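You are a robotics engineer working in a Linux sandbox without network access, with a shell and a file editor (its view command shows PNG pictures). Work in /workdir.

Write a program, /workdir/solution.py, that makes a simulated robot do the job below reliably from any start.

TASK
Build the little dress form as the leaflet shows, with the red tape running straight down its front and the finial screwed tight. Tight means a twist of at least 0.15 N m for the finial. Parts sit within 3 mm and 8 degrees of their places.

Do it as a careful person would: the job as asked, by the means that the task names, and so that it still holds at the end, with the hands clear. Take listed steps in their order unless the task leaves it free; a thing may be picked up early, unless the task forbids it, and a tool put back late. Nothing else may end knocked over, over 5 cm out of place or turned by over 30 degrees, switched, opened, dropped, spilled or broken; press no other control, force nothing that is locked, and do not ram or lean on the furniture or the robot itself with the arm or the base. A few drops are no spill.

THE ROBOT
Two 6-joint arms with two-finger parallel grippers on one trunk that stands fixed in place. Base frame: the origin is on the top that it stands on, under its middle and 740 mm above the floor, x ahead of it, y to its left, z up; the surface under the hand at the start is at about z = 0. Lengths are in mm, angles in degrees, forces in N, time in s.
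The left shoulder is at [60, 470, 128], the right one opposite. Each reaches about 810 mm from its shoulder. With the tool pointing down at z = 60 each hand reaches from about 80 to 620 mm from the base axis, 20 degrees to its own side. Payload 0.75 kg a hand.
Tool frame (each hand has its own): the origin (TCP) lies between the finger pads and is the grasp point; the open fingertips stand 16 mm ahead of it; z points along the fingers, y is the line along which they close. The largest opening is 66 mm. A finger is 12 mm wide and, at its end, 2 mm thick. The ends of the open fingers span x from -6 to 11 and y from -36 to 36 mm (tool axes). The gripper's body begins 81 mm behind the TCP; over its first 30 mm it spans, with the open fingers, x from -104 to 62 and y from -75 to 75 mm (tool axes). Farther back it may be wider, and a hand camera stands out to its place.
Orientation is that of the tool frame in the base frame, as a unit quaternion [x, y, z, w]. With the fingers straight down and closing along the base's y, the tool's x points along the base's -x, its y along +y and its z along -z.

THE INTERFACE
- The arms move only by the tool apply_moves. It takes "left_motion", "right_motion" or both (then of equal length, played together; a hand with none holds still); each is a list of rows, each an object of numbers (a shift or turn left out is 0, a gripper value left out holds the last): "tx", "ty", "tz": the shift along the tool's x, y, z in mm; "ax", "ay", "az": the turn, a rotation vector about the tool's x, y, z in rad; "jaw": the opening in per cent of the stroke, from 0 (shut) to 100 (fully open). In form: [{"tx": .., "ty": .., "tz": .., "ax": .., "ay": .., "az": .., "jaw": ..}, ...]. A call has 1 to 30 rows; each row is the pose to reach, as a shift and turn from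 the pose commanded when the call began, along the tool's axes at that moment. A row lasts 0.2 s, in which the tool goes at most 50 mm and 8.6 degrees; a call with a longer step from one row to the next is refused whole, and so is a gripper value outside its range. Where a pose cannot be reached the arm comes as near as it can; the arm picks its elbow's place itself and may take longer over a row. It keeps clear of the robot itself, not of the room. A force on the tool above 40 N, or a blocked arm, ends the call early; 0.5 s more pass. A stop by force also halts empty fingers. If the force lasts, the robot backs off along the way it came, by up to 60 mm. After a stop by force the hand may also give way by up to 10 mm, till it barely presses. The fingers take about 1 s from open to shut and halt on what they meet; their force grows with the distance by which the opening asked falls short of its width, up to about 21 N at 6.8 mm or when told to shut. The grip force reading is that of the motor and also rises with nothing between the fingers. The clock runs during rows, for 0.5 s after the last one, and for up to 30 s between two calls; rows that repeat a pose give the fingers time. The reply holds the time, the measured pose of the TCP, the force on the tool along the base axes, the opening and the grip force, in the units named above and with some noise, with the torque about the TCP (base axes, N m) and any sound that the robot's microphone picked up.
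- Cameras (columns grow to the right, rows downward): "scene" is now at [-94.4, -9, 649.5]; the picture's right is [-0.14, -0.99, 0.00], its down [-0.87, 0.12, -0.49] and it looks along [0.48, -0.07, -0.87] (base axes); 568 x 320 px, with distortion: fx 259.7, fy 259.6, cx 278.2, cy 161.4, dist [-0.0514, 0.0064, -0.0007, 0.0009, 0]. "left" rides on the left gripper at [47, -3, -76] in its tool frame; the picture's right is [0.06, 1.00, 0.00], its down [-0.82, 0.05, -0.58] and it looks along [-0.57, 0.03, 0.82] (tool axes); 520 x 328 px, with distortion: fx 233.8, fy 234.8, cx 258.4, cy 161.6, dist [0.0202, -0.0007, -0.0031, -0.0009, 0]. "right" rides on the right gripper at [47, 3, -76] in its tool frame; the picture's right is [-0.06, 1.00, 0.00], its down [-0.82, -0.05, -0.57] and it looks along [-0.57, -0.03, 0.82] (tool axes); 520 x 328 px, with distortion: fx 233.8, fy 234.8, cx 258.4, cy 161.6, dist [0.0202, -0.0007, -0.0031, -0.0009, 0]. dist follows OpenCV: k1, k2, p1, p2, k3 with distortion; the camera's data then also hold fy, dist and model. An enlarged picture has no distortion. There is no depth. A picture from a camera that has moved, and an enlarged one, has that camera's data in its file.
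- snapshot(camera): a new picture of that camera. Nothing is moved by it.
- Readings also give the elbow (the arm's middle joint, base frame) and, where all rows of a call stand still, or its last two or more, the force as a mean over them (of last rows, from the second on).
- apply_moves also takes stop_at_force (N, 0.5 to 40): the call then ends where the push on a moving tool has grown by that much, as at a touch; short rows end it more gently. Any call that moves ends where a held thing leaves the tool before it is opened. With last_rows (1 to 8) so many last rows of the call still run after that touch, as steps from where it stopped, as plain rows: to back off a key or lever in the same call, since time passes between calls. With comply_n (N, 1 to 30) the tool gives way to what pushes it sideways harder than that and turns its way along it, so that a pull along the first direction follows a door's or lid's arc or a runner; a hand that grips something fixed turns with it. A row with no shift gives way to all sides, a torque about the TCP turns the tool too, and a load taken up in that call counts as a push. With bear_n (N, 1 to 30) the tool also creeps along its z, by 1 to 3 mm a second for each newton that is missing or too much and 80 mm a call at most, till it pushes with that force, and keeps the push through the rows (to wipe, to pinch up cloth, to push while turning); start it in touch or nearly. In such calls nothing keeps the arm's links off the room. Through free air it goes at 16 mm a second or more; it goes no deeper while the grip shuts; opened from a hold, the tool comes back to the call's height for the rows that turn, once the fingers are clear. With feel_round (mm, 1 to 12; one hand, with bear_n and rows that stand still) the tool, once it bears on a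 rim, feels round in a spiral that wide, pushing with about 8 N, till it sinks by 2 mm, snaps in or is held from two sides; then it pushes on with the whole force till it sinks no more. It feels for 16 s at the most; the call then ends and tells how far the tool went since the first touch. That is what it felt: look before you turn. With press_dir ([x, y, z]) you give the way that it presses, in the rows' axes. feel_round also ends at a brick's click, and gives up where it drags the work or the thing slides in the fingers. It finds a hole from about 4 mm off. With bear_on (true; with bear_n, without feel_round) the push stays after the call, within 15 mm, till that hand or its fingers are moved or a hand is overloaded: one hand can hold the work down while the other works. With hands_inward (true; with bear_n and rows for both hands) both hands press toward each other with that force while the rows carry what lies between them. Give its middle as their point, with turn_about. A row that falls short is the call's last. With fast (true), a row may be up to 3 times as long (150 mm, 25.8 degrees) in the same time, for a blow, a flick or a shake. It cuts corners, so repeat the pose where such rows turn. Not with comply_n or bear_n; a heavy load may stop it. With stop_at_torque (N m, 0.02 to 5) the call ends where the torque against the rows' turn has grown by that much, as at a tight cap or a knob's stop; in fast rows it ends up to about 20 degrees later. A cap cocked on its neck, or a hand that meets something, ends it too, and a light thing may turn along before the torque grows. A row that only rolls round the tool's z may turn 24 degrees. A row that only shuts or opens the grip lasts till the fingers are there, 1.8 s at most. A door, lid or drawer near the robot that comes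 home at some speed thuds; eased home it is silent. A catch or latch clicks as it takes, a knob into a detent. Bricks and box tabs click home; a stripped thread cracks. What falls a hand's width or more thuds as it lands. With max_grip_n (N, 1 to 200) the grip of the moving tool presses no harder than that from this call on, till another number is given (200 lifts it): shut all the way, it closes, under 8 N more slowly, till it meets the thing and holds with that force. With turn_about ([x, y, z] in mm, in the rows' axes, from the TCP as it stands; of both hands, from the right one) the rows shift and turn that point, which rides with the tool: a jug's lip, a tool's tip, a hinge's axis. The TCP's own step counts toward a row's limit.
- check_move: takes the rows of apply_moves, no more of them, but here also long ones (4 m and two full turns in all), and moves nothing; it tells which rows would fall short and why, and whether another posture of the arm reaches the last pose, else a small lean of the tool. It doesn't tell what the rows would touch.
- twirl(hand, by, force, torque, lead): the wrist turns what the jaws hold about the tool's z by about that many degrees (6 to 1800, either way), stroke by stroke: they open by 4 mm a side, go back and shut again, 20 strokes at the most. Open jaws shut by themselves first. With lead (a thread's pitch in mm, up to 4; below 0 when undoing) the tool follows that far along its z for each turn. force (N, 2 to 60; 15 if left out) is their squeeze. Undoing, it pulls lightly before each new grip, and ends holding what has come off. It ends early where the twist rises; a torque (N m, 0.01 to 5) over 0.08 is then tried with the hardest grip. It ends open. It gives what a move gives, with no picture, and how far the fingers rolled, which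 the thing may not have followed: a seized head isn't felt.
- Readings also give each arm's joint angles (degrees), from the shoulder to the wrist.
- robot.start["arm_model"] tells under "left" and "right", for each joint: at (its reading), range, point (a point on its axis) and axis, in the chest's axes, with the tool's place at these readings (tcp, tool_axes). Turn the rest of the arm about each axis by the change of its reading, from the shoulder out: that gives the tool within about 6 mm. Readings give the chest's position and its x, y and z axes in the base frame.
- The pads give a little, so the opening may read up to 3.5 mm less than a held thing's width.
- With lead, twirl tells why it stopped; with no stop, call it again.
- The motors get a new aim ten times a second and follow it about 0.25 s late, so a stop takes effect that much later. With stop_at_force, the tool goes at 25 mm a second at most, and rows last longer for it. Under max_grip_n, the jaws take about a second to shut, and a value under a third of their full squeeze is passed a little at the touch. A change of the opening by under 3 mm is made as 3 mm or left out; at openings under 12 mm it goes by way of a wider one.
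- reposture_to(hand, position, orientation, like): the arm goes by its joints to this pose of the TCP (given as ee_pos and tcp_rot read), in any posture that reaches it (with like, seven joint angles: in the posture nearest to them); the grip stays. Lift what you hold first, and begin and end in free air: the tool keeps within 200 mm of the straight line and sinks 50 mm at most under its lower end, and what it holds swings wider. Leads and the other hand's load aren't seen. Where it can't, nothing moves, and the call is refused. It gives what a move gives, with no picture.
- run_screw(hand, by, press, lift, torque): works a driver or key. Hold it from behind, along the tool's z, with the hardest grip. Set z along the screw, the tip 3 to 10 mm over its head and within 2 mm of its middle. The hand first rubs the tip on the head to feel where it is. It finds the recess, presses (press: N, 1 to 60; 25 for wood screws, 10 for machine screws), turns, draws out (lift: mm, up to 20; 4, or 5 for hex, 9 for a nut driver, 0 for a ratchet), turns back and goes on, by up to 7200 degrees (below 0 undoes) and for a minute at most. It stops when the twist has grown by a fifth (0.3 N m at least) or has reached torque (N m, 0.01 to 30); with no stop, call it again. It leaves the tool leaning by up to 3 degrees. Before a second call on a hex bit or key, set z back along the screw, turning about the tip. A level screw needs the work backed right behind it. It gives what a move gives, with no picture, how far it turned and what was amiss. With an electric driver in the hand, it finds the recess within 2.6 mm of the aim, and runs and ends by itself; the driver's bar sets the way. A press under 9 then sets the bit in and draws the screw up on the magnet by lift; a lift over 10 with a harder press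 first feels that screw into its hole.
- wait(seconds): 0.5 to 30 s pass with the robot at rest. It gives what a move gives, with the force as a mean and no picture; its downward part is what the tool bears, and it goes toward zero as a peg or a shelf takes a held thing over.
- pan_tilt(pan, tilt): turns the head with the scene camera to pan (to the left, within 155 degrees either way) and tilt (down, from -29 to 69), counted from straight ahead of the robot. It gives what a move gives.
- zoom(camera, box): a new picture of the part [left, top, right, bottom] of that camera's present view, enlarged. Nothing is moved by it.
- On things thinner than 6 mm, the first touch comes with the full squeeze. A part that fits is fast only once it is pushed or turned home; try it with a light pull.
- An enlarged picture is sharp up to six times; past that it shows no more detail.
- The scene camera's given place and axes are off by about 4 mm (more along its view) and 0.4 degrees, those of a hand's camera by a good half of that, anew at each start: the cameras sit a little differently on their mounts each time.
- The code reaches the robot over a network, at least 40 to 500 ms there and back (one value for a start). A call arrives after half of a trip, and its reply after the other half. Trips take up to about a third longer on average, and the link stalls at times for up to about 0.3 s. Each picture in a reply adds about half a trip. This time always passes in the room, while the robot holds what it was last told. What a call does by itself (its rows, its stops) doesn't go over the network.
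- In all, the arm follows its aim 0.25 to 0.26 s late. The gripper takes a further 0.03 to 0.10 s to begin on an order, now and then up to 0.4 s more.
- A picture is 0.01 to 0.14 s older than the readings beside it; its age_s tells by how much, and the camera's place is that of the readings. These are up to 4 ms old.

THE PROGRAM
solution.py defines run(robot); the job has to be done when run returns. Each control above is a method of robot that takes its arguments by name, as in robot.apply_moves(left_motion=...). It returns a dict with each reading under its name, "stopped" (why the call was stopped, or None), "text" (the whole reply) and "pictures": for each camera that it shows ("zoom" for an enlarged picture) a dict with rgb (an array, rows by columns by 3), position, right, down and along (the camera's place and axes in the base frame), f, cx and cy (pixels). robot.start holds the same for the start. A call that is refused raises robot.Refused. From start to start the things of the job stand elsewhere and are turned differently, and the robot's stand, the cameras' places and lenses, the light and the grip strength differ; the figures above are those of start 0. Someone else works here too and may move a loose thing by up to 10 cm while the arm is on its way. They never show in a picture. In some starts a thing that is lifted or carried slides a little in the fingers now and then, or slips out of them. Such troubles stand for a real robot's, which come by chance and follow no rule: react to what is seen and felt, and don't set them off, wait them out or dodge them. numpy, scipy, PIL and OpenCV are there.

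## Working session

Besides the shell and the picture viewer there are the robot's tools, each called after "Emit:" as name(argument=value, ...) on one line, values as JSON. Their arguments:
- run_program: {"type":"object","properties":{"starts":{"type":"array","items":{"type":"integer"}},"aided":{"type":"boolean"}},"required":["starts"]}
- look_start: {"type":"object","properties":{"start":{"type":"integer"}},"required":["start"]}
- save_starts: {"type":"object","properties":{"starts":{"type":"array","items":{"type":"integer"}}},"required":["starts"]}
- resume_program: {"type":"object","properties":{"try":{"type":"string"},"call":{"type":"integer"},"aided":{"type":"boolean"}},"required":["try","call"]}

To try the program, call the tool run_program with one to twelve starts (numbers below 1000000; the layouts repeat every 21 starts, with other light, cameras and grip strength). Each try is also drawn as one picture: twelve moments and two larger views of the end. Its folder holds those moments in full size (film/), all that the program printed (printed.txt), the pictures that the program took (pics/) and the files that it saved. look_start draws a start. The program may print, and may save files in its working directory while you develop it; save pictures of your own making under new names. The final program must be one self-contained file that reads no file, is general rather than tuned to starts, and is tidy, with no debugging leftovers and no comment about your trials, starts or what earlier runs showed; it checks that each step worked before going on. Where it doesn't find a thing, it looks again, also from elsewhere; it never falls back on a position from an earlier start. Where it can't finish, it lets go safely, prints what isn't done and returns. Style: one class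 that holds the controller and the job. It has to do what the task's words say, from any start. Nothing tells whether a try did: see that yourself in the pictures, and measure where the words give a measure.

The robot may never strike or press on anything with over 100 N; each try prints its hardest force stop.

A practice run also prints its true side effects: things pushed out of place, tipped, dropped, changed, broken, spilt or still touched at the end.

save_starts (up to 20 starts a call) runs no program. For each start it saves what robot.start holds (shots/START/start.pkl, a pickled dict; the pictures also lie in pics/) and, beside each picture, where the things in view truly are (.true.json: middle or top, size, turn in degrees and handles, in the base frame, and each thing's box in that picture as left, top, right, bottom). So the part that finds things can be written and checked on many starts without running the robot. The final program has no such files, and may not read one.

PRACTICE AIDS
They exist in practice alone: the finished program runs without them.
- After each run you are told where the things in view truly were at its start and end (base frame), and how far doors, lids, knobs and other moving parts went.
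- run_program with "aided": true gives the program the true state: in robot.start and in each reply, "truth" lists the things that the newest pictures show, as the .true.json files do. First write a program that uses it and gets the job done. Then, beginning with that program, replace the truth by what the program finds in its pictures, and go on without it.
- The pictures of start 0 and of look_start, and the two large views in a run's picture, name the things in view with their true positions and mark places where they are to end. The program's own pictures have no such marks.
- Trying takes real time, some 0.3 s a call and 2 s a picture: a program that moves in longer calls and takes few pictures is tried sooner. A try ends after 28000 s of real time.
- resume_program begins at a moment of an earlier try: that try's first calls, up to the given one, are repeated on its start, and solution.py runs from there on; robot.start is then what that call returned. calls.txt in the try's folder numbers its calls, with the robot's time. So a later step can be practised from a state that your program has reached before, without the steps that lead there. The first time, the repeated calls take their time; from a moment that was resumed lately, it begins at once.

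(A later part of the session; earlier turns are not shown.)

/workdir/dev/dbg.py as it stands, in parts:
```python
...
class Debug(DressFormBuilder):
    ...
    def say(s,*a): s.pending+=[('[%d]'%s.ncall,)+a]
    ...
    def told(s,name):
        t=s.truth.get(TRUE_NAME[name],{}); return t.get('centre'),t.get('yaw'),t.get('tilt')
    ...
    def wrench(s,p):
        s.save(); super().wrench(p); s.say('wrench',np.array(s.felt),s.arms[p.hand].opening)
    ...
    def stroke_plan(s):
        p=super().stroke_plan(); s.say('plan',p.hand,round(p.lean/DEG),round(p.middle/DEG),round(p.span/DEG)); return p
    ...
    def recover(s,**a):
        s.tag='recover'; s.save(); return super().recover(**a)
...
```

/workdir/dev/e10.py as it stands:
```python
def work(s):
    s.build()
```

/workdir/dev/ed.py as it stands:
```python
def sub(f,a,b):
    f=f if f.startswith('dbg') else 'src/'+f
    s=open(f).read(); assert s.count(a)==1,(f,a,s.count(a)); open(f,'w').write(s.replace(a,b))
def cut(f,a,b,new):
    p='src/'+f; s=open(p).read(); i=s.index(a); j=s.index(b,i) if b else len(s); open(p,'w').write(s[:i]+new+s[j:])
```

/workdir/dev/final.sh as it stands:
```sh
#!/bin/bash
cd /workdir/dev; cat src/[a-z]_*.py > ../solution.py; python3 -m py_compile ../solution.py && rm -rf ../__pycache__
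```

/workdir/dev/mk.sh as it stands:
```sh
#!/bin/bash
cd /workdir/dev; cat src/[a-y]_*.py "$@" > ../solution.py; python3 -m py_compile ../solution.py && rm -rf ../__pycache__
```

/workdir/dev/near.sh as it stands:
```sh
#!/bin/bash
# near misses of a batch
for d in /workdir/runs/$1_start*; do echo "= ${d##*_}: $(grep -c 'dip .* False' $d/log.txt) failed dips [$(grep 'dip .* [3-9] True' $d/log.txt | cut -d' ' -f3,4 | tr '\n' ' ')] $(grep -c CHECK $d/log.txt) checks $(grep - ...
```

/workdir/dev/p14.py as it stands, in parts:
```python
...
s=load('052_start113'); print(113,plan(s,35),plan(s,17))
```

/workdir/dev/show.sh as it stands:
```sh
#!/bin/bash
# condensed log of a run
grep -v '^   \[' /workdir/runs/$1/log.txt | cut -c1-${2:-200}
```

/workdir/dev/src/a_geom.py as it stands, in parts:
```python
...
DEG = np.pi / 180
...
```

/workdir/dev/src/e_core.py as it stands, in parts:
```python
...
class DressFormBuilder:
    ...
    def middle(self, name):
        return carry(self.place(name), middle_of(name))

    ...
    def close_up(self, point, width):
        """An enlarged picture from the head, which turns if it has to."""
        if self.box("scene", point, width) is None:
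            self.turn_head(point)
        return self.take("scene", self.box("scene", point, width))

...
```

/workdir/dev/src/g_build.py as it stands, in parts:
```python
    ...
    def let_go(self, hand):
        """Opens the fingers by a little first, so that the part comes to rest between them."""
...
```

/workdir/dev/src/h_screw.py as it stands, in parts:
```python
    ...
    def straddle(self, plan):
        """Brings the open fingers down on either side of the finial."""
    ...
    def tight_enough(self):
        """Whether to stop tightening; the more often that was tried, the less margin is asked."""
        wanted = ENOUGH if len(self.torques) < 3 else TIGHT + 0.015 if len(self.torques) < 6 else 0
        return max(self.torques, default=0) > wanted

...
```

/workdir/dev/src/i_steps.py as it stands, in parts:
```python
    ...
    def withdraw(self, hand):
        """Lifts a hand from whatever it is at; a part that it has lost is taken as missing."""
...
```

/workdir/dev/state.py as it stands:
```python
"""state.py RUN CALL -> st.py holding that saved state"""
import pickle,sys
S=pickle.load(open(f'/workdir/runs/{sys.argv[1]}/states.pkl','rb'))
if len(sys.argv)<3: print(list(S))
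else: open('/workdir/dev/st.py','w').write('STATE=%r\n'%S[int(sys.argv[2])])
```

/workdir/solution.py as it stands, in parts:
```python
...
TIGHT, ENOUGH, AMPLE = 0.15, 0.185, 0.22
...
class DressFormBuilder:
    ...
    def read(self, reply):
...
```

```bash
cd /workdir/dev; python3 state.py 056_start210 727; cat > e24.py <<'E'
def work(s):
    global AMPLE
    AMPLE=0.3
    for lean in (25,15):
        p=s.stroke_plan(); p.lean=lean*DEG; s.straddle(p)
        for k in range(5):
            s.snug=True; s.wrench(p); s.let_go(p.hand); s.close_up(s.middle('bust'),200)
            s.say('LEAN',lean,(s.told('finial')[1]-s.told('shoulder')[1])%360)
        s.withdraw(p.hand)
    s.recover(keep_load=False)
E
./mk.sh dbg.py st.py e24.py; grep -E 'pinch|straight' ../runs/056_start210/log.txt | tail -n 5 | sed "s/.*('//" | cut -c1-140
```

```text
-90.0 88.0 86.0 -97.0 -99.0 -101.0 -103.0', [179.0, 1.0, 249.0], ([180.0, 0.0, 288.0], -88.0, 0))
-90.0 88.0 86.0 -97.0 -99.0 -101.0 -103.0', [179.0, 1.0, 249.0], ([180.0, 1.0, 288.0], -89.0, 0))
-90.0 88.0 85.0 -98.0 -100.0 -103.0 -105.0', [179.0, 0.0, 249.0], ([180.0, 0.0, 288.0], -102.0, 0))
-90.0 87.0 85.0 -98.0 -100.0 -103.0 -105.0', [178.0, -1.0, 249.0], ([179.0, -1.0, 288.0], -105.0, 0))
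-90.0 91.0 92.0 -90.0 -93.0 -93.0 -91.0', [178.0, 0.0, 249.0], ([179.0, 0.0, 288.0], -92.0, 0))
```

Emit:
resume_program(try="056_start210", call=727, aided=true)

```text
start 210: the program ran to its end; ended at 1846 s after 372 calls; force stops 0; side effects: none; picture: runs/057_start210/film.png
truly, at the start (base frame, mm): turned column middle [98.0, 118.0, 32.0], turned 6.0 degrees; hem plate middle [25.0, -260.0, 14.0], turned 99.0 degrees; hip section middle [240.0, 124.0, 30.0], turned 7.0 degrees; waist section middle [247.0, -175.0, 26.0], turned 16.0 degrees; bust section middle [216.0, 306.0, 25.0], turned -85.0 degrees; shoulder section middle [116.0, -304.0, 33.0], turned -76.0 degrees; neck piece middle [21.0, -84.0, 9.0], turned -30.0 degrees; neck cap middle [41.0, 171.0, 5.0], turned 60.0 degrees; finial middle [103.0, 314.0, 15.0], turned 65.0 degrees; leaflet middle [483.0, 284.0, 133.0], turned -93.0 degrees
truly, at the end (base frame, mm): turned column middle [180.0, 0.0, 54.0], turned 87.0 degrees; hem plate middle [180.0, 0.0, 88.0], turned 85.0 degrees; hip section middle [182.0, 0.0, 120.0], turned -98.0 degrees; waist section middle [180.0, 0.0, 164.0], turned -100.0 degrees; bust section middle [177.0, 1.0, 202.0], turned -103.0 degrees; shoulder section middle [179.0, 0.0, 249.0], turned -105.0 degrees; neck piece middle [179.0, 0.0, 256.0], turned -43.0 degrees; neck cap middle [180.0, 0.0, 269.0], turned 148.0 degrees; finial middle [180.0, 0.0, 288.0], turned -121.0 degrees; leaflet middle [483.0, 284.0, 133.0], turned -93.0 degrees
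```

```bash
cd /workdir/dev; ./show.sh 057_start210 110 | grep -E 'wrench|LEAN|SETB|Error|pinch' | sed "s/ ('.*//"
```

```text
[740] pinch 25.6 22.2 [-0.3  0.2 -0.1 -1.5]
[780] wrench [-0.04 -0.03 -0.01  0.02  0.01  0.06  0.04  0.1   0.14  0.19  0.18  0.16  0.1 ] 25.3
[784] LEAN 25 357.0
[789] pinch 25.3 21.5 [  0.4  -0.1  -0.  -15.5]
[805] wrench [0.08 0.14 0.18 0.21 0.13] 25.6
[809] LEAN 25 356.0
[816] pinch 25.3 21.9 [  0.2  -0.   -0.1 -15. ]
[832] wrench [0.05 0.1  0.17 0.21 0.15] 25.6
[836] LEAN 25 354.0
[841] pinch 25.3 22.0 [  0.2   0.1  -0.1 -15.3]
[860] wrench [0.06 0.13 0.19 0.18 0.2  0.13] 25.6
[864] LEAN 25 353.0
[871] pinch 25.3 21.5 [  0.2  -0.2  -0.1 -14.9]
[890] wrench [0.09 0.14 0.15 0.18 0.23 0.15] 25.6
[894] LEAN 25 351.0
[911] pinch 25.3 22.3 [  0.1  -0.5  -0.  -15.1]
[936] wrench [0.08 0.12 0.13 0.16 0.2  0.19 0.17 0.11] 25.6
[940] LEAN 15 350.0
[945] pinch 25.3 21.6 [  0.2  -0.3  -0.  -14.9]
[973] wrench [0.08 0.12 0.11 0.17 0.16 0.22 0.16 0.19 0.04] 25.6
[977] LEAN 15 348.0
[982] pinch 25.3 22.2 [  0.1  -0.5  -0.1 -15.3]
[1010] wrench [0.09 0.09 0.09 0.13 0.15 0.17 0.16 0.18 0.1 ] 25.6
[1014] LEAN 15 346.0
[1019] pinch 25.3 21.7 [  0.1  -0.2  -0.  -14.6]
[1047] wrench [0.09 0.06 0.1  0.11 0.15 0.18 0.19 0.22 0.14] 25.6
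[1051] LEAN 15 345.0
[1059] pinch 25.3 22.2 [ -0.   -0.4  -0.1 -15.2]
[1087] wrench [0.1  0.07 0.06 0.11 0.12 0.19 0.18 0.19 0.15] 25.6
[1091] LEAN 15 344.0
```

```bash
cd /workdir/dev; echo > st.py; grep -c SOUND ../runs/057_start210/log.txt; python3 - <<'E'
from ed import *
sub('h_screw.py','len(self.torques) < 3 else TIGHT + 0.015 if len(self.torques) < 6','len(self.torques) < 4 else TIGHT + 0.015 if len(self.torques) < 8')
E
./final.sh; python3 - <<'E'
import ast,re,collections
s=open('/workdir/solution.py').read()
print([ (i+1,len(l)) for i,l in enumerate(s.split('\n')) if len(l)>120 or l!=l.rstrip()])
t=ast.parse(s); words=collections.Counter(re.findall(r'\w+',s))
names=[n.name for n in ast.walk(t) if isinstance(n,(ast.FunctionDef,ast.ClassDef))]+[n.id for n in ast.walk(t) if isinstance(n,ast.Name) and isinstance(n.ctx,ast.Store)]+[n.attr for n in ast.walk(t) if isinstance(n,ast.Attribute) and isinstance(n.ctx,ast.Store)]
loads={n.id for n in ast.walk(t) if isinstance(n,ast.Name) and isinstance(n.ctx,ast.Load)}|{n.attr for n in ast.walk(t) if isinstance(n,ast.Attribute) and isinstance(n.ctx,ast.Load)}
print('unused',set(names)-loads)
for f in ast.walk(t):
    if isinstance(f,ast.FunctionDef):
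        st={n.id for n in ast.walk(f) if isinstance(n,ast.Name) and isinstance(n.ctx,ast.Store)}|{a.arg for a in f.args.args}
        ld={n.id for n in ast.walk(f) if isinstance(n,ast.Name) and isinstance(n.ctx,ast.Load)}
        if st-ld-{'_'}: print(f.name,st-ld-{'_'})
    if isinstance(f,ast.Call) and getattr(f.func,'id','')=='Record':
        u=[k.arg for k in f.keywords if '.'+k.arg not in s]
        if u: print('field',u)
print(re.findall(r'\n\n\n\n|[^\n]\n(?:def|class) .*',s))
E
(for i in $(seq 400); do free -m | awk 'NR==2{print $3}'; sleep 10; done > /tmp/mem.txt &)
```

```text
0
[]
unused {'__init__', '_'}
seat_turns {'self'}
field ['rgb']
['s\ndef pose(turn=None, place=(0, 0, 0)):', '.\ndef turned(*rings):', 's\ndef view_of(picture):', 'r\ndef materials(view):']
```

Emit:
run_program(starts=[325,326,327,328,329,330,331,332,333,334])

```text
start 325: the program ran to its end; ended at 1215 s after 634 calls; force stops 0; side effects: none; picture: runs/058_start325/film.png
truly, at the start (base frame, mm): turned column middle [280.0, 226.0, 32.0], turned 126.0 degrees; hem plate middle [123.0, -326.0, 14.0], turned -44.0 degrees; hip section middle [150.0, 295.0, 30.0], turned 4.0 degrees; waist section middle [59.0, -122.0, 26.0], turned 134.0 degrees; bust section middle [184.0, 190.0, 25.0], turned -109.0 degrees; shoulder section middle [273.0, -76.0, 33.0], turned -99.0 degrees; neck piece middle [169.0, -107.0, 9.0], turned -99.0 degrees; neck cap middle [44.0, 318.0, 5.0], turned -66.0 degrees; finial middle [265.0, 418.0, 15.0], turned -86.0 degrees; leaflet middle [446.0, 210.0, 133.0], turned -84.0 degrees
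truly, at the end (base frame, mm): turned column middle [180.0, 50.0, 54.0], turned 92.0 degrees; hem plate middle [180.0, 50.0, 88.0], turned -85.0 degrees; hip section middle [182.0, 50.0, 120.0], turned -87.0 degrees; waist section middle [180.0, 50.0, 164.0], turned -89.0 degrees; bust section middle [177.0, 50.0, 202.0], turned -91.0 degrees; shoulder section middle [179.0, 50.0, 249.0], turned -90.0 degrees; neck piece middle [180.0, 50.0, 256.0], turned -159.0 degrees; neck cap middle [180.0, 51.0, 269.0], turned 116.0 degrees; finial middle [180.0, 50.0, 288.0], turned 67.0 degrees; leaflet middle [446.0, 210.0, 133.0], turned -84.0 degrees
The dress form is built, its finial tightened with 0.23 N m.

start 326: the program ran to its end; ended at 1008 s after 653 calls; force stops 0; side effects: none; picture: runs/058_start326/film.png
truly, at the start (base frame, mm): turned column middle [278.0, -23.0, 32.0], turned -168.0 degrees; hem plate middle [188.0, -204.0, 14.0], turned -120.0 degrees; hip section middle [19.0, 303.0, 30.0], turned 2.0 degrees; waist section middle [213.0, -89.0, 26.0], turned 175.0 degrees; bust section middle [365.0, 94.0, 25.0], turned -61.0 degrees; shoulder section middle [370.0, -90.0, 33.0], turned 28.0 degrees; neck piece middle [88.0, -235.0, 9.0], turned -133.0 degrees; neck cap middle [112.0, 354.0, 5.0], turned 48.0 degrees; finial middle [309.0, 379.0, 15.0], turned 21.0 degrees; leaflet middle [443.0, 417.0, 133.0], turned -90.0 degrees
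truly, at the end (base frame, mm): turned column middle [180.0, 100.0, 54.0], turned -89.0 degrees; hem plate middle [180.0, 101.0, 88.0], turned 93.0 degrees; hip section middle [182.0, 101.0, 120.0], turned -90.0 degrees; waist section middle [181.0, 100.0, 164.0], turned -92.0 degrees; bust section middle [177.0, 101.0, 202.0], turned -92.0 degrees; shoulder section middle [179.0, 101.0, 249.0], turned -90.0 degrees; neck piece middle [180.0, 102.0, 256.0], turned 76.0 degrees; neck cap middle [181.0, 101.0, 269.0], turned -2.0 degrees; finial middle [180.0, 101.0, 288.0], turned 107.0 degrees; leaflet middle [443.0, 417.0, 133.0], turned -90.0 degrees
The dress form is built, its finial tightened with 0.25 N m.

start 327: the program ran to its end; ended at 1555 s after 906 calls; force stops 0; side effects: none; picture: runs/058_start327/film.png
truly, at the start (base frame, mm): turned column middle [137.0, 330.0, 32.0], turned -140.0 degrees; hem plate middle [174.0, -370.0, 14.0], turned -1.0 degrees; hip section middle [134.0, 186.0, 30.0], turned -16.0 degrees; waist section middle [65.0, -285.0, 26.0], turned -147.0 degrees; bust section middle [202.0, 96.0, 25.0], turned 162.0 degrees; shoulder section middle [236.0, -223.0, 33.0], turned -134.0 degrees; neck piece middle [66.0, -128.0, 9.0], turned 13.0 degrees; neck cap middle [10.0, 113.0, 5.0], turned -137.0 degrees; finial middle [43.0, 290.0, 15.0], turned -40.0 degrees; leaflet middle [489.0, 156.0, 133.0], turned -89.0 degrees
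truly, at the end (base frame, mm): turned column middle [180.0, -50.0, 54.0], turned 92.0 degrees; hem plate middle [180.0, -50.0, 88.0], turned -86.0 degrees; hip section middle [182.0, -50.0, 120.0], turned -88.0 degrees; waist section middle [181.0, -50.0, 164.0], turned -91.0 degrees; bust section middle [177.0, -50.0, 202.0], turned -92.0 degrees; shoulder section middle [179.0, -50.0, 249.0], turned -90.0 degrees; neck piece middle [181.0, -50.0, 256.0], turned 10.0 degrees; neck cap middle [180.0, -51.0, 269.0], turned -49.0 degrees; finial middle [180.0, -50.0, 288.0], turned -153.0 degrees; leaflet middle [489.0, 156.0, 133.0], turned -89.0 degrees
The dress form is built, its finial tightened with 0.23 N m.

start 328: the program ran to its end; ended at 1068 s after 648 calls; force stops 0; side effects: none; picture: runs/058_start328/film.png
truly, at the start (base frame, mm): turned column middle [260.0, 275.0, 32.0], turned 3.0 degrees; hem plate middle [259.0, -257.0, 14.0], turned -80.0 degrees; hip section middle [63.0, 290.0, 30.0], turned 84.0 degrees; waist section middle [109.0, -318.0, 26.0], turned -100.0 degrees; bust section middle [287.0, 143.0, 25.0], turned -63.0 degrees; shoulder section middle [243.0, -427.0, 33.0], turned 95.0 degrees; neck piece middle [374.0, -54.0, 9.0], turned -148.0 degrees; neck cap middle [248.0, 390.0, 5.0], turned 32.0 degrees; finial middle [111.0, 121.0, 15.0], turned 37.0 degrees; iron foot middle [180.0, -50.0, 17.0], turned -90.0 degrees; leaflet middle [498.0, 211.0, 133.0], turned -88.0 degrees
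truly, at the end (base frame, mm): turned column middle [180.0, -50.0, 54.0], turned -88.0 degrees; hem plate middle [180.0, -50.0, 88.0], turned 95.0 degrees; hip section middle [182.0, -50.0, 120.0], turned -88.0 degrees; waist section middle [180.0, -50.0, 164.0], turned -90.0 degrees; bust section middle [177.0, -50.0, 202.0], turned -92.0 degrees; shoulder section middle [179.0, -50.0, 249.0], turned -93.0 degrees; neck piece middle [180.0, -50.0, 256.0], turned 86.0 degrees; neck cap middle [180.0, -51.0, 269.0], turned 118.0 degrees; finial middle [180.0, -50.0, 288.0], turned 46.0 degrees; leaflet middle [498.0, 211.0, 133.0], turned -88.0 degrees
The dress form is built, its finial tightened with 0.21 N m.

start 329: the program ran to its end; ended at 1013 s after 624 calls; force stops 0; side effects: none; picture: runs/058_start329/film.png
truly, at the start (base frame, mm): turned column middle [31.0, 308.0, 32.0], turned -26.0 degrees; hem plate middle [255.0, -285.0, 14.0], turned 138.0 degrees; hip section middle [43.0, 167.0, 30.0], turned 37.0 degrees; waist section middle [18.0, -229.0, 26.0], turned 21.0 degrees; bust section middle [326.0, -149.0, 25.0], turned -179.0 degrees; shoulder section middle [364.0, -294.0, 33.0], turned -83.0 degrees; neck piece middle [64.0, -81.0, 9.0], turned 53.0 degrees; neck cap middle [236.0, 140.0, 5.0], turned -170.0 degrees; finial middle [181.0, 285.0, 15.0], turned 78.0 degrees; iron foot middle [180.0, -50.0, 17.0], turned -90.0 degrees; leaflet middle [469.0, 173.0, 133.0], turned -99.0 degrees
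truly, at the end (base frame, mm): turned column middle [180.0, -50.0, 54.0], turned -88.0 degrees; hem plate middle [180.0, -50.0, 88.0], turned -85.0 degrees; hip section middle [182.0, -50.0, 120.0], turned -87.0 degrees; waist section middle [180.0, -49.0, 164.0], turned -89.0 degrees; bust section middle [177.0, -49.0, 202.0], turned -90.0 degrees; shoulder section middle [179.0, -49.0, 249.0], turned -91.0 degrees; neck piece middle [179.0, -48.0, 256.0], turned 50.0 degrees; neck cap middle [179.0, -48.0, 269.0], turned -110.0 degrees; finial middle [179.0, -49.0, 288.0], turned 6.0 degrees; leaflet middle [469.0, 173.0, 133.0], turned -99.0 degrees
The dress form is built, its finial tightened with 0.22 N m.

start 330: the program ran to its end; ended at 1018 s after 658 calls; force stops 0; side effects: none; picture: runs/058_start330/film.png
truly, at the start (base frame, mm): turned column middle [223.0, 371.0, 32.0], turned 23.0 degrees; hem plate middle [38.0, -244.0, 14.0], turned 33.0 degrees; hip section middle [245.0, 220.0, 30.0], turned -57.0 degrees; waist section middle [289.0, -121.0, 26.0], turned -94.0 degrees; bust section middle [15.0, 285.0, 25.0], turned -3.0 degrees; shoulder section middle [31.0, -109.0, 33.0], turned -131.0 degrees; neck piece middle [277.0, 26.0, 9.0], turned 40.0 degrees; neck cap middle [246.0, 472.0, 5.0], turned -164.0 degrees; finial middle [97.0, 277.0, 15.0], turned -108.0 degrees; leaflet middle [470.0, 237.0, 133.0], turned -89.0 degrees
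truly, at the end (base frame, mm): turned column middle [180.0, 50.0, 54.0], turned 91.0 degrees; hem plate middle [180.0, 50.0, 88.0], turned -87.0 degrees; hip section middle [182.0, 50.0, 120.0], turned -89.0 degrees; waist section middle [180.0, 50.0, 164.0], turned -92.0 degrees; bust section middle [178.0, 50.0, 202.0], turned -91.0 degrees; shoulder section middle [180.0, 50.0, 249.0], turned -89.0 degrees; neck piece middle [181.0, 50.0, 256.0], turned -124.0 degrees; neck cap middle [180.0, 50.0, 269.0], turned 167.0 degrees; finial middle [180.0, 50.0, 288.0], turned 40.0 degrees; leaflet middle [470.0, 237.0, 133.0], turned -89.0 degrees
The dress form is built, its finial tightened with 0.21 N m.

start 331: the program ran to its end; ended at 1537 s after 1093 calls; force stops 0; side effects: none; picture: runs/058_start331/film.png
truly, at the start (base frame, mm): turned column middle [47.0, 266.0, 32.0], turned 131.0 degrees; hem plate middle [19.0, -139.0, 14.0], turned -144.0 degrees; hip section middle [238.0, 79.0, 30.0], turned -91.0 degrees; waist section middle [46.0, -243.0, 26.0], turned 94.0 degrees; bust section middle [206.0, 274.0, 25.0], turned -9.0 degrees; shoulder section middle [194.0, -130.0, 33.0], turned -145.0 degrees; neck piece middle [111.0, 5.0, 9.0], turned 148.0 degrees; neck cap middle [-73.0, 194.0, 5.0], turned -123.0 degrees; finial middle [126.0, 307.0, 15.0], turned -73.0 degrees; leaflet middle [446.0, 280.0, 133.0], turned -86.0 degrees
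truly, at the end (base frame, mm): hem plate middle [130.0, 100.0, 88.0], turned 93.0 degrees; hip section middle [132.0, 100.0, 120.0], turned -89.0 degrees; waist section middle [131.0, 100.0, 164.0], turned -92.0 degrees; bust section middle [128.0, 100.0, 202.0], turned -92.0 degrees; shoulder section middle [130.0, 100.0, 249.0], turned -90.0 degrees; neck piece middle [130.0, 100.0, 256.0], turned 131.0 degrees; neck cap middle [130.0, 100.0, 269.0], turned -3.0 degrees; finial middle [131.0, 100.0, 288.0], turned -50.0 degrees; leaflet middle [446.0, 280.0, 133.0], turned -86.0 degrees
The dress form is built, its finial tightened with 0.22 N m.

start 332: the program ran to its end; ended at 1329 s after 835 calls; force stops 0; side effects: none; picture: runs/058_start332/film.png
truly, at the start (base frame, mm): turned column middle [44.0, -96.0, 32.0], turned 90.0 degrees; hem plate middle [74.0, -297.0, 14.0], turned 150.0 degrees; hip section middle [237.0, 181.0, 30.0], turned 107.0 degrees; waist section middle [237.0, -216.0, 26.0], turned 4.0 degrees; bust section middle [303.0, -19.0, 25.0], turned -106.0 degrees; shoulder section middle [345.0, -161.0, 33.0], turned -49.0 degrees; neck piece middle [75.0, -28.0, 9.0], turned 3.0 degrees; neck cap middle [158.0, 172.0, 5.0], turned 160.0 degrees; finial middle [106.0, 267.0, 15.0], turned 139.0 degrees; iron foot middle [180.0, -50.0, 17.0], turned -90.0 degrees; leaflet middle [481.0, 145.0, 133.0], turned -83.0 degrees
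truly, at the end (base frame, mm): turned column middle [180.0, -50.0, 54.0], turned 92.0 degrees; hem plate middle [180.0, -50.0, 88.0], turned -85.0 degrees; hip section middle [182.0, -50.0, 120.0], turned -88.0 degrees; waist section middle [180.0, -50.0, 164.0], turned -90.0 degrees; bust section middle [177.0, -50.0, 202.0], turned -89.0 degrees; shoulder section middle [180.0, -50.0, 249.0], turned -88.0 degrees; neck piece middle [180.0, -49.0, 256.0], turned -100.0 degrees; neck cap middle [181.0, -49.0, 269.0], turned 170.0 degrees; finial middle [180.0, -50.0, 288.0], turned 60.0 degrees; leaflet middle [481.0, 145.0, 133.0], turned -83.0 degrees
The dress form is built, its finial tightened with 0.22 N m.

start 333: the program ran to its end; ended at 1110 s after 691 calls; force stops 0; side effects: none; picture: runs/058_start333/film.png
truly, at the start (base frame, mm): turned column middle [32.0, 162.0, 32.0], turned -170.0 degrees; hem plate middle [73.0, -240.0, 14.0], turned -74.0 degrees; hip section middle [297.0, 178.0, 30.0], turned 77.0 degrees; waist section middle [343.0, -238.0, 26.0], turned 155.0 degrees; bust section middle [126.0, 80.0, 25.0], turned 118.0 degrees; shoulder section middle [196.0, -450.0, 33.0], turned -70.0 degrees; neck piece middle [226.0, -214.0, 9.0], turned 167.0 degrees; neck cap middle [248.0, 265.0, 5.0], turned 39.0 degrees; finial middle [84.0, 184.0, 15.0], turned 79.0 degrees; leaflet middle [497.0, 163.0, 133.0], turned -86.0 degrees; iron foot middle [180.0, -50.0, 17.0], turned -90.0 degrees
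truly, at the end (base frame, mm): turned column middle [180.0, -50.0, 54.0], turned -88.0 degrees; hem plate middle [180.0, -50.0, 88.0], turned -85.0 degrees; hip section middle [182.0, -50.0, 120.0], turned -87.0 degrees; waist section middle [180.0, -50.0, 164.0], turned -90.0 degrees; bust section middle [177.0, -50.0, 202.0], turned -90.0 degrees; shoulder section middle [179.0, -49.0, 249.0], turned -89.0 degrees; neck piece middle [179.0, -49.0, 256.0], turned -131.0 degrees; neck cap middle [180.0, -49.0, 269.0], turned 169.0 degrees; finial middle [179.0, -49.0, 288.0], turned 58.0 degrees; leaflet middle [497.0, 163.0, 133.0], turned -86.0 degrees
The dress form is built, its finial tightened with 0.23 N m.

start 334: the program ran to its end; ended at 1198 s after 631 calls; force stops 0; side effects: none; picture: runs/058_start334/film.png
truly, at the start (base frame, mm): turned column middle [64.0, -281.0, 32.0], turned 46.0 degrees; hem plate middle [189.0, 237.0, 14.0], turned -26.0 degrees; hip section middle [37.0, -160.0, 30.0], turned 82.0 degrees; waist section middle [-152.0, 216.0, 26.0], turned 168.0 degrees; bust section middle [115.0, -88.0, 25.0], turned 95.0 degrees; shoulder section middle [204.0, 418.0, 33.0], turned 157.0 degrees; neck piece middle [232.0, 322.0, 9.0], turned -111.0 degrees; neck cap middle [310.0, -76.0, 5.0], turned 65.0 degrees; finial middle [184.0, -369.0, 15.0], turned 75.0 degrees; iron foot middle [120.0, 50.0, 17.0], turned 90.0 degrees
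truly, at the end (base frame, mm): hem plate middle [120.0, 50.0, 88.0], turned -85.0 degrees; hip section middle [122.0, 50.0, 120.0], turned -86.0 degrees; waist section middle [120.0, 50.0, 164.0], turned -88.0 degrees; bust section middle [117.0, 49.0, 202.0], turned -89.0 degrees; shoulder section middle [120.0, 49.0, 249.0], turned -90.0 degrees; neck piece middle [120.0, 49.0, 256.0], turned -51.0 degrees; neck cap middle [120.0, 50.0, 269.0], turned 131.0 degrees; finial middle [120.0, 49.0, 288.0], turned -5.0 degrees
The dress form is built, its finial tightened with 0.25 N m.
```

View /workdir/runs/058_start331/film.png

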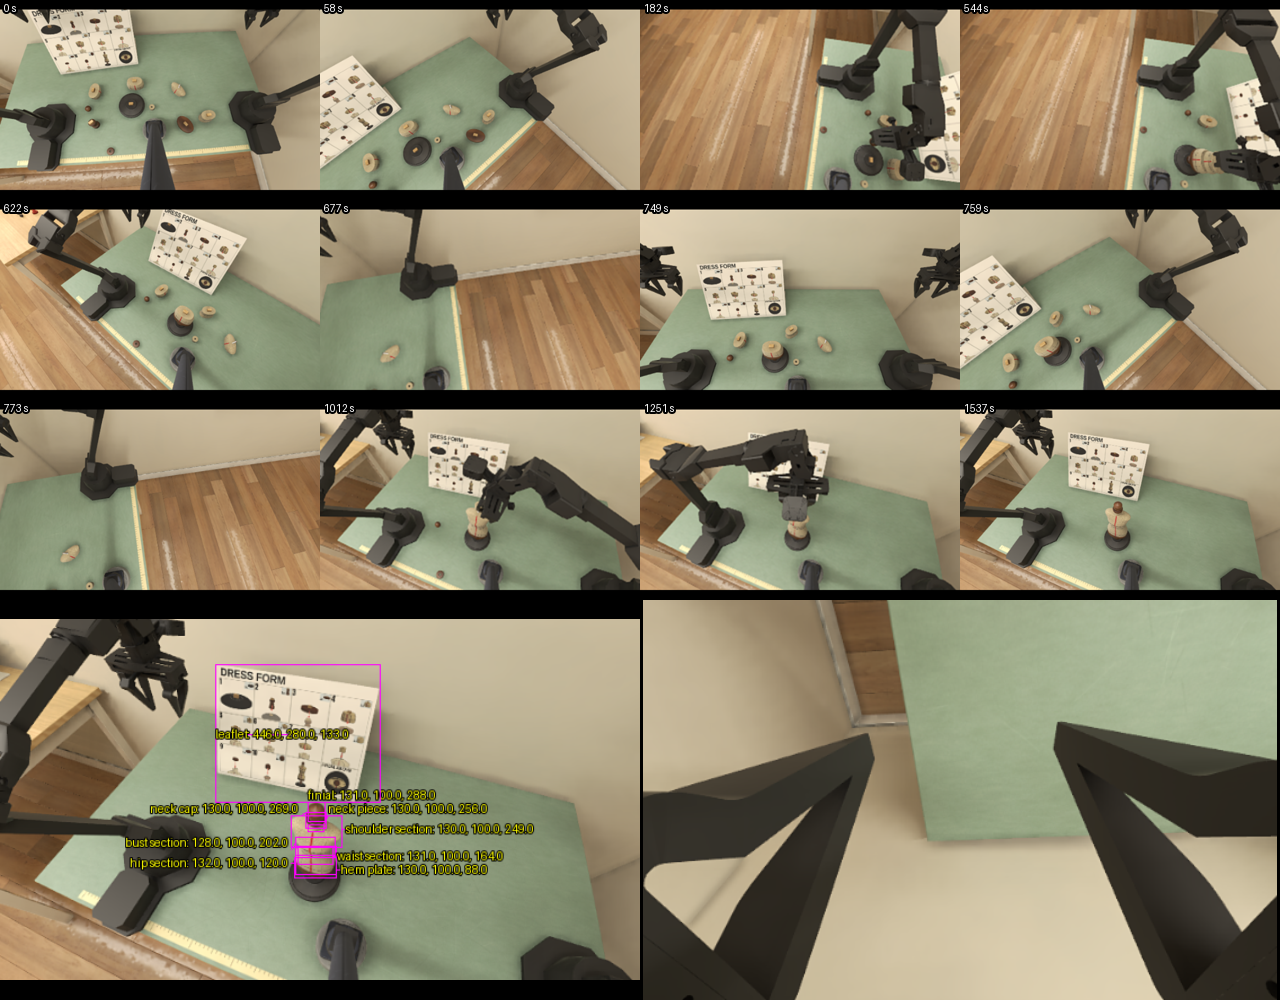

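```bash
cd /workdir/runs; sort -n /tmp/mem.txt | tail -1; for d in 058_start*; do echo "$d pan_tilt at: $(grep pan_tilt $d/calls.txt | cut -d' ' -f1 | tr '\n' ' ') | check_move at: $(grep check_move $d/calls.txt | cut -d' ' -f1 | tr '\n' ' ') | waits $(grep -c wait $d/calls.txt) first $(grep wait $d/calls.txt | head -1 | cut -d' ' -f1)"; done; awk '{print $4,$5,$6,$7,$8}' 058_start*/calls.txt | sort | uniq -c | sort -rn | head
```

```text
1907
058_start325 pan_tilt at: 5 7 75  | check_move at: 59 82 124 164 206 249 289 344 393 436  | waits 18 first 593
058_start326 pan_tilt at: 5 7 117  | check_move at: 57 100 122 164 205 246 287 350 401 443  | waits 26 first 601
058_start327 pan_tilt at: 5 7 176 210  | check_move at: 57 101 102 146 181 216 287 352 396 437 490 534  | waits 90 first 701
058_start328 pan_tilt at: 5 7 288 298  | check_move at: 65 107 150 193 236 277 303 343 394 439  | waits 14 first 613
058_start329 pan_tilt at: 5 7  | check_move at: 58 59 60 61 101 144 186 227 280 321 376 418  | waits 10 first 593
058_start330 pan_tilt at: 5 7 292  | check_move at: 58 100 143 185 227 279 297 339 390 433  | waits 26 first 593
058_start331 pan_tilt at: 5 7 24 32 41 50 431 438 445 451 456 464 470 569 578 585 589 594 601 609 647  | check_move at: 88 128 168 211 240 630 683 724 769 821 868  | waits 26 first 1029
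058_start332 pan_tilt at: 5 7  | check_move at: 57 86 126 169 212 265 307 348 400 446  | waits 70 first 665
058_start333 pan_tilt at: 5 7 74 401  | check_move at: 60 79 121 163 207 247 304 344 405 452  | waits 16 first 654
058_start334 pan_tilt at: 5 7  | check_move at: 57 98 139 191 234 275 316 368 424  | waits 22 first 581
   5056 apply_moves    
   1208 snapshot    
    639 zoom    
    318 wait    
    104 check_move    
     48 pan_tilt    
```

```bash
cd /workdir/runs/058_start331; awk '$1>=211 && $1<=632 && $4!="apply_moves"{printf "%s%s ",$1,substr($4,1,1)}' calls.txt | cut -c1-1200; echo; ls pics | grep png | sed -n '75,135p' | tr '\n' ' '; cat ../../dev/mont.py
```

```text
211c 213s 215s 217s 224s 226s 238s 240c 242s 244s 246s 254s 257s 258z 260s 261z 263s 264z 273s 274z 284s 285z 295s 296z 305s 306z 315s 316z 325s 326z 335s 336z 345s 346z 356s 357z 366s 367z 369s 370z 379s 380z 389s 390z 401s 402z 412s 424s 428z 429z 430z 431p 432s 433z 434z 435z 436z 437z 438p 439s 440s 441z 442z 443z 444z 445p 446s 447s 448z 449z 450z 451p 452s 453s 454z 455z 456p 457s 458s 459z 460z 461z 462z 463z 464p 465s 466s 467z 468z 469z 470p 471s 472s 473z 474z 476s 477z 478z 479z 480z 481z 482z 484s 485z 486z 487z 488z 490s 491z 492z 493z 494z 496s 497z 498z 499z 500z 502s 503z 504z 505z 506z 507z 508z 511s 512z 513z 514z 516s 517z 518z 519z 520z 521z 523s 524z 525z 526z 527z 528z 530s 531z 532z 533z 534z 538s 539z 540z 542s 543z 544z 545z 546z 547z 548z 550s 551z 552z 554s 555z 556z 557z 558z 560s 561z 562z 564s 565z 566z 569p 570s 571z 572z 573z 574z 575z 576z 577z 578p 579s 580s 581z 582z 583z 584z 585p 586s 587s 588z 589p 590s 591s 592z 593z 594p 595s 596s 597z 598z 599z 600z 601p 602s 603s 604z 605z 606z 607z 608z 609p 610s 611s 612z 614s 615z 616z 617z 618z 619z 621s 622z 623z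 624z 625z 626z 628s 629z 630c 632s 

109_left.png 111_left.png 1138_left.png 1139_zoom.png 113_left.png 1149_zoom.png 1150_zoom.png 121_left.png 125_left.png 126_zoom.png 128_left.png 129_zoom.png 143_left.png 150_left.png 154_left.png 156_left.png 158_left.png 166_left.png 169_left.png 170_zoom.png 173_left.png 174_zoom.png 188_left.png 194_left.png 198_left.png 201_left.png 203_left.png 210_left.png 214_left.png 215_zoom.png 217_left.png 218_zoom.png 232_left.png 238_left.png 244_right.png 246_right.png 248_right.png 256_right.png 258_right.png 271_right.png 275_left.png 277_left.png 279_left.png 288_left.png 291_left.png 292_zoom.png 294_left.png 295_zoom.png 298_left.png 299_zoom.png 308_left.png 309_zoom.png 320_left.png 321_zoom.png 331_left.png 332_zoom.png 342_left.png 343_zoom.png 352_left.png 353_zoom.png 363_left.png import cv2,numpy as np,sys,glob
def mont(ims,cols,out,scale=1):
    h=max(i.shape[0] for i in ims); w=max(i.shape[1] for i in ims)
    ims=[np.pad(i,((0,h-i.shape[0]),(0,w-i.shape[1]),(0,0))) for i in ims]
    while len(ims)%cols: ims.append(np.zeros_like(ims[0]))
    m=np.vstack([np.hstack(ims[i:i+cols]) for i in range(0,len(ims),cols)])
    if scale!=1: m=cv2.resize(m,None,fx=scale,fy=scale,interpolation=cv2.INTER_AREA if scale<1 else cv2.INTER_CUBIC)
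    cv2.imwrite(out,m)
if __name__=='__main__':
    mont([cv2.imread(f) for f in sys.argv[3:]],int(sys.argv[1]),'/workdir/pics/t.png',float(sys.argv[2]))
```

```bash
cd /workdir/runs/058_start331/pics; ls *.png | sort -n | awk -F_ '$1>=420 && $1<=480' | tr '\n' ' '; python3 ../../../dev/mont.py 4 0.75 238_left.png 248_right.png 271_right.png 279_left.png 288_left.png 294_left.png 295_zoom.png 342_left.png $(ls *.png | sort -n | awk -F_ '$1>=450 && $1<=472' | head -4)
```

```text
420_zoom.png 430_left.png 431_zoom.png 442_left.png 443_zoom.png 454_left.png 466_left.png 471_zoom.png 472_zoom.png 473_zoom.png 475_scene.png 476_zoom.png 477_zoom.png 478_zoom.png 479_zoom.png 480_zoom.png 
```

View /workdir/pics/t.png

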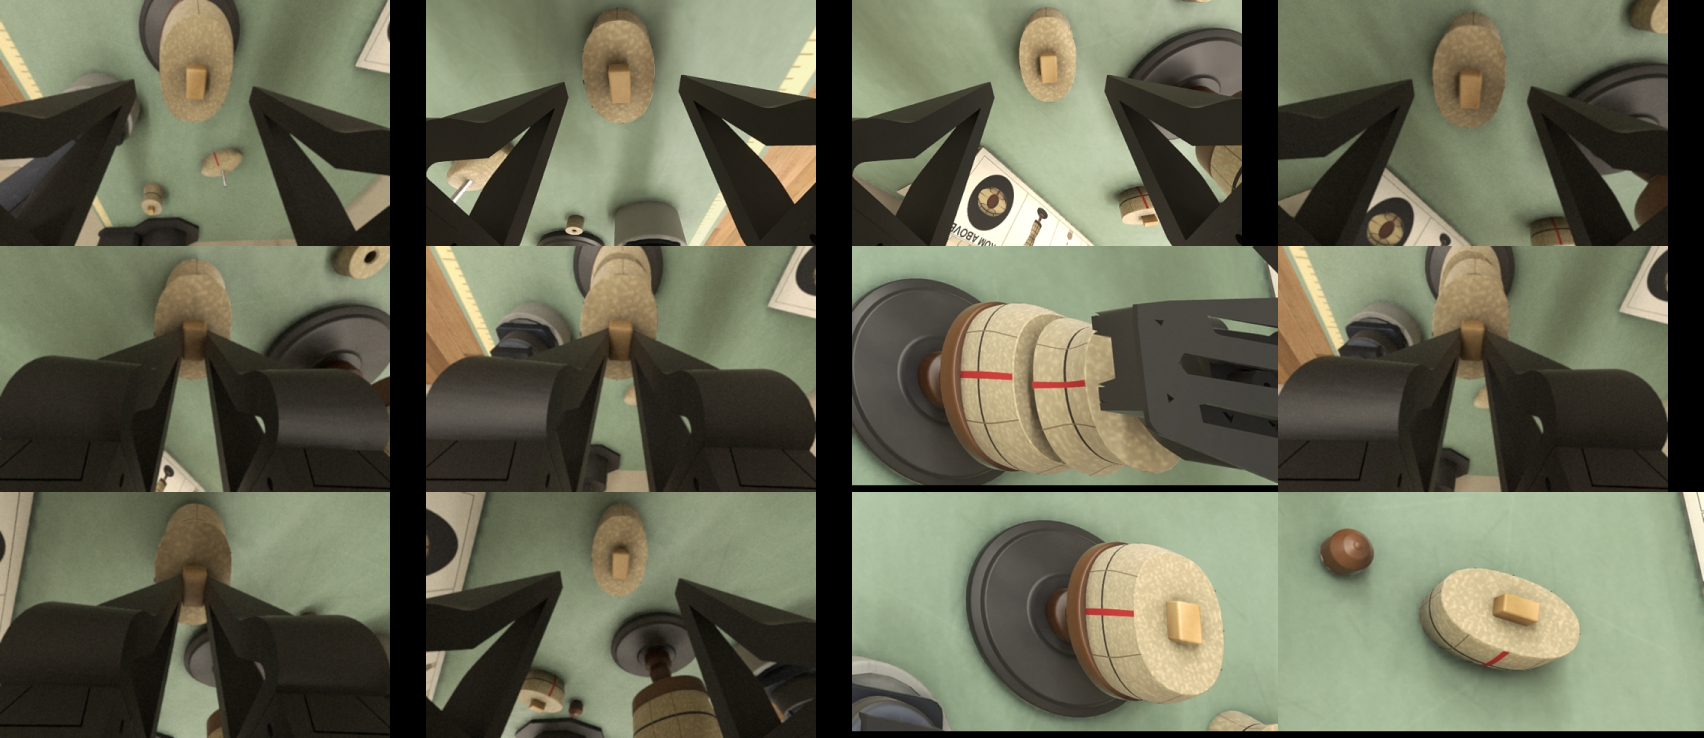

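```bash
cd /workdir/dev; cp -r src src_old6; ./mk.sh dbg.py e10.py
```

```text
(no output)
```

Emit:
run_program(starts=[331,327,352,373], aided=true)

```text
start 331: the program ran to its end; ended at 1496 s after 1018 calls; force stops 0; side effects: none; picture: runs/059_start331/film.png
truly, at the start (base frame, mm): turned column middle [47.0, 266.0, 32.0], turned 131.0 degrees; hem plate middle [19.0, -139.0, 14.0], turned -144.0 degrees; hip section middle [238.0, 79.0, 30.0], turned -91.0 degrees; waist section middle [46.0, -243.0, 26.0], turned 94.0 degrees; bust section middle [206.0, 274.0, 25.0], turned -9.0 degrees; shoulder section middle [194.0, -130.0, 33.0], turned -145.0 degrees; neck piece middle [111.0, 5.0, 9.0], turned 148.0 degrees; neck cap middle [-73.0, 194.0, 5.0], turned -123.0 degrees; finial middle [126.0, 307.0, 15.0], turned -73.0 degrees; leaflet middle [446.0, 280.0, 133.0], turned -86.0 degrees
truly, at the end (base frame, mm): turned column middle [130.0, 100.0, 54.0], turned 91.0 degrees; hem plate middle [130.0, 99.0, 88.0], turned 92.0 degrees; hip section middle [132.0, 99.0, 120.0], turned -90.0 degrees; waist section middle [131.0, 99.0, 164.0], turned -92.0 degrees; bust section middle [128.0, 99.0, 202.0], turned -90.0 degrees; shoulder section middle [130.0, 99.0, 249.0], turned -88.0 degrees; neck piece middle [130.0, 100.0, 256.0], turned 121.0 degrees; neck cap middle [130.0, 100.0, 269.0], turned 59.0 degrees; finial middle [131.0, 99.0, 288.0], turned -43.0 degrees; leaflet middle [446.0, 280.0, 133.0], turned -86.0 degrees
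The dress form is built, its finial tightened with 0.22 N m.

start 327: the program ran to its end; ended at 1183 s after 668 calls; force stops 0; side effects: none; picture: runs/059_start327/film.png
truly, at the start (base frame, mm): turned column middle [137.0, 330.0, 32.0], turned -140.0 degrees; hem plate middle [174.0, -370.0, 14.0], turned -1.0 degrees; hip section middle [134.0, 186.0, 30.0], turned -16.0 degrees; waist section middle [65.0, -285.0, 26.0], turned -147.0 degrees; bust section middle [202.0, 96.0, 25.0], turned 162.0 degrees; shoulder section middle [236.0, -223.0, 33.0], turned -134.0 degrees; neck piece middle [66.0, -128.0, 9.0], turned 13.0 degrees; neck cap middle [10.0, 113.0, 5.0], turned -137.0 degrees; finial middle [43.0, 290.0, 15.0], turned -40.0 degrees; leaflet middle [489.0, 156.0, 133.0], turned -89.0 degrees
truly, at the end (base frame, mm): turned column middle [180.0, -50.0, 54.0], turned 92.0 degrees; hem plate middle [180.0, -50.0, 88.0], turned 95.0 degrees; hip section middle [182.0, -50.0, 120.0], turned -88.0 degrees; waist section middle [180.0, -50.0, 164.0], turned -90.0 degrees; bust section middle [177.0, -50.0, 202.0], turned -92.0 degrees; shoulder section middle [180.0, -50.0, 249.0], turned -91.0 degrees; neck piece middle [180.0, -50.0, 256.0], turned 9.0 degrees; neck cap middle [181.0, -50.0, 269.0], turned -64.0 degrees; finial middle [180.0, -50.0, 288.0], turned -153.0 degrees; leaflet middle [489.0, 156.0, 133.0], turned -89.0 degrees
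The dress form is built, its finial tightened with 0.22 N m.

start 352: the program ran to its end; ended at 1384 s after 951 calls; force stops 0; side effects: none; picture: runs/059_start352/film.png
truly, at the start (base frame, mm): turned column middle [47.0, 266.0, 32.0], turned 131.0 degrees; hem plate middle [19.0, -139.0, 14.0], turned -144.0 degrees; hip section middle [238.0, 79.0, 30.0], turned -91.0 degrees; waist section middle [46.0, -243.0, 26.0], turned 94.0 degrees; bust section middle [206.0, 274.0, 25.0], turned -9.0 degrees; shoulder section middle [194.0, -130.0, 33.0], turned -145.0 degrees; neck piece middle [111.0, 5.0, 9.0], turned 148.0 degrees; neck cap middle [-73.0, 194.0, 5.0], turned -123.0 degrees; finial middle [126.0, 307.0, 15.0], turned -73.0 degrees; leaflet middle [446.0, 280.0, 133.0], turned -86.0 degrees; iron foot middle [130.0, 100.0, 17.0], turned -90.0 degrees
truly, at the end (base frame, mm): turned column middle [130.0, 100.0, 54.0], turned 90.0 degrees; hem plate middle [131.0, 99.0, 88.0], turned 91.0 degrees; hip section middle [132.0, 99.0, 120.0], turned -91.0 degrees; waist section middle [131.0, 99.0, 164.0], turned -93.0 degrees; bust section middle [128.0, 99.0, 202.0], turned -92.0 degrees; shoulder section middle [130.0, 99.0, 249.0], turned -89.0 degrees; neck piece middle [131.0, 100.0, 256.0], turned 119.0 degrees; neck cap middle [131.0, 100.0, 269.0], turned -93.0 degrees; finial middle [131.0, 99.0, 288.0], turned -49.0 degrees; leaflet middle [446.0, 280.0, 133.0], turned -86.0 degrees
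The dress form is built, its finial tightened with 0.19 N m.

start 373: the program ran to its end; ended at 1293 s after 891 calls; force stops 0; side effects: none; picture: runs/059_start373/film.png
truly, at the start (base frame, mm): turned column middle [47.0, 266.0, 32.0], turned 131.0 degrees; hem plate middle [19.0, -139.0, 14.0], turned -144.0 degrees; hip section middle [238.0, 79.0, 30.0], turned -91.0 degrees; waist section middle [46.0, -243.0, 26.0], turned 94.0 degrees; bust section middle [206.0, 274.0, 25.0], turned -9.0 degrees; shoulder section middle [194.0, -130.0, 33.0], turned -145.0 degrees; neck piece middle [111.0, 5.0, 9.0], turned 148.0 degrees; neck cap middle [-73.0, 194.0, 5.0], turned -123.0 degrees; finial middle [126.0, 307.0, 15.0], turned -73.0 degrees; leaflet middle [446.0, 280.0, 133.0], turned -86.0 degrees
truly, at the end (base frame, mm): turned column middle [130.0, 100.0, 54.0], turned -89.0 degrees; hem plate middle [130.0, 100.0, 88.0], turned -86.0 degrees; hip section middle [132.0, 100.0, 120.0], turned -89.0 degrees; waist section middle [130.0, 100.0, 164.0], turned -91.0 degrees; bust section middle [127.0, 100.0, 202.0], turned -92.0 degrees; shoulder section middle [129.0, 100.0, 249.0], turned -90.0 degrees; neck piece middle [130.0, 99.0, 256.0], turned 126.0 degrees; neck cap middle [130.0, 100.0, 269.0], turned -154.0 degrees; finial middle [130.0, 100.0, 288.0], turned -50.0 degrees; leaflet middle [446.0, 280.0, 133.0], turned -86.0 degrees
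The dress form is built, its finial tightened with 0.23 N m.
```

```bash
cd /workdir/dev; ./near.sh 059 8; ./show.sh 059_start331 130 | grep -vE 'identify|seek|pinch|tape|adopt|CHECK' | sed -n '1,48p'
```

```text
= start327: 0 failed dips [] 3 checks END [] [0.22] [
[119] STOP stopped in row 11 (right hand): the held thing left the tool; the commanded pose is now the measure
[119] SETBACK the right arm did not get through: stopped in row 11 (right hand): the held thing left the tool;
= start331: 15 failed dips [] 0 checks END [] [0.22] [
[302] PUT hem True
[319] SETBACK the hem does not go on
[561] PUT waist True
[839] SETBACK the finial does not sit right
= start352: 0 failed dips [] 0 checks END [] [0.19] [
[145] STOP stopped in row 11 (left hand): the held thing left the tool; the commanded pose is now the measured
[145] SETBACK the left arm did not get through: stopped in row 11 (left hand): the held thing left the tool; t
[308] SETBACK not found: cap
[499] PUT waist True
= start373: 0 failed dips [] 0 checks END [] [0.23] [
[86] SETBACK the column is not where it was
[233] SETBACK not found: cap
[453] PUT waist True
[84] grip column left 0.2 66 0 q [-92. -22. 144.  -9.  55. -47.]
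[99] held [ 0.9 -1.   0.4 -0.6  0.  -0.1] 11.0
[103] TRACK foot scene False  v58
[106] TRACK foot scene False  v60
[119] dip column 0 True [ 0.7  0.2 -0.4 -0.5  0.8 -0.3] [-2.2, 11.5, 2.3]
[125] set True [-0.  -0.1 -0.   0.   0.   0.2] [122.6 101.5  53.7  90.1   0.2] ([130.0, 100.0, 54.0], 90.0, 0)
[126] grip hem left 1.4 66 10 q [ -89.   54.   40.  -17.   77. -127.]
[141] held [ 0.9  0.3  1.5 -0.3  0.3  0. ] 11.0
[146] TRACK column scene False  v68
[146] TRACK foot scene False  v68
[149] TRACK column scene False  v70
[149] TRACK foot scene False  v70
[152] TRACK column scene False  v72
[152] TRACK foot scene False  v72
[155] TRACK column scene True [-8.8 -1.  -0.2  0.  -0.9 -0.1] v74
[155] TRACK foot scene False  v74
[162] dip hem 0 False [ 1.9  0.8  9.4 -1.3 -2.9 -0.2] [0.3, -5.8, 14.8]
[166] TRACK foot scene False  v76
[169] TRACK foot scene False  v78
[176] dip hem 1 False [ 2.8  0.4  9.7  0.6 -2.7 -0.9] [0.4, -4.1, 21.3]
[180] TRACK foot scene False  v80
[183] TRACK foot scene False  v82
[189] dip hem 2 False [ 1.  -0.4 11.1  0.9 -1.3 -0.6] [0.3, -4.1, 11.6]
[193] TRACK foot scene False  v84
[199] dip hem 3 False [ 0.4  0.6 10.6  0.3 -0.3 -0.6] [0.4, 6.4, 11.5]
[203] TRACK foot scene False  v86
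[209] dip hem 4 False [ 0.7 -0.  10.5  0.3 -0.3 -0.1] [0.6, -1.8, 15.9]
[213] TRACK foot scene False  v88
[219] dip hem 5 False [ 3.1 -0.3 10.3 -0.2 -0.  -0.2] [0.8, -6.6, 10.4]
[223] TRACK foot scene False  v90
[229] dip hem 6 False [-0.3  0.7 10.7  0.1 -1.4 -0.2] [2.2, -5.7, 9.3]
[233] TRACK foot scene False  v92
[239] dip hem 7 False [ 0.4 -0.9 10.4  0.2 -0.7 -0.3] [0.2, -3.9, 15.4]
[243] TRACK foot scene False  v94
[250] dip hem 8 False [ 2.1  0.7 10.3 -0.1 -0.5  0.4] [0.8, -2.5, 17.7]
[254] TRACK foot scene False  v96
[261] dip hem 9 False [-0.6  0.8 10.   0.   0.3 -0.5] [-1.7, 4.7, 10.1]
[265] TRACK foot scene False  v98
[271] dip hem 10 False [ 1.9 -1.2 10.3 -0.2 -0.  -0.3] [0.3, -5.4, 14.8]
[275] TRACK foot scene False  v100
[281] dip hem 11 False [ 0.3  0.8 10.6 -0.3 -1.1 -0.1] [0.2, -4.7, 7.9]
[285] TRACK foot scene False  v102
[291] dip hem 12 False [-1.1 -0.7 10.3 -0.   0.4 -0.2] [-2.1, 7.9, 3.2]
[295] TRACK foot scene False  v104
[301] dip hem 13 False [ 2.4  0.2 10.5 -0.3  0.   0.1] [-2.3, 7.5, 3.2]
[302] PUT hem True
[317] TRACK hem left False  v106
[319] put False ([273.0, -31.0, 14.0], -83.0, 0)
```

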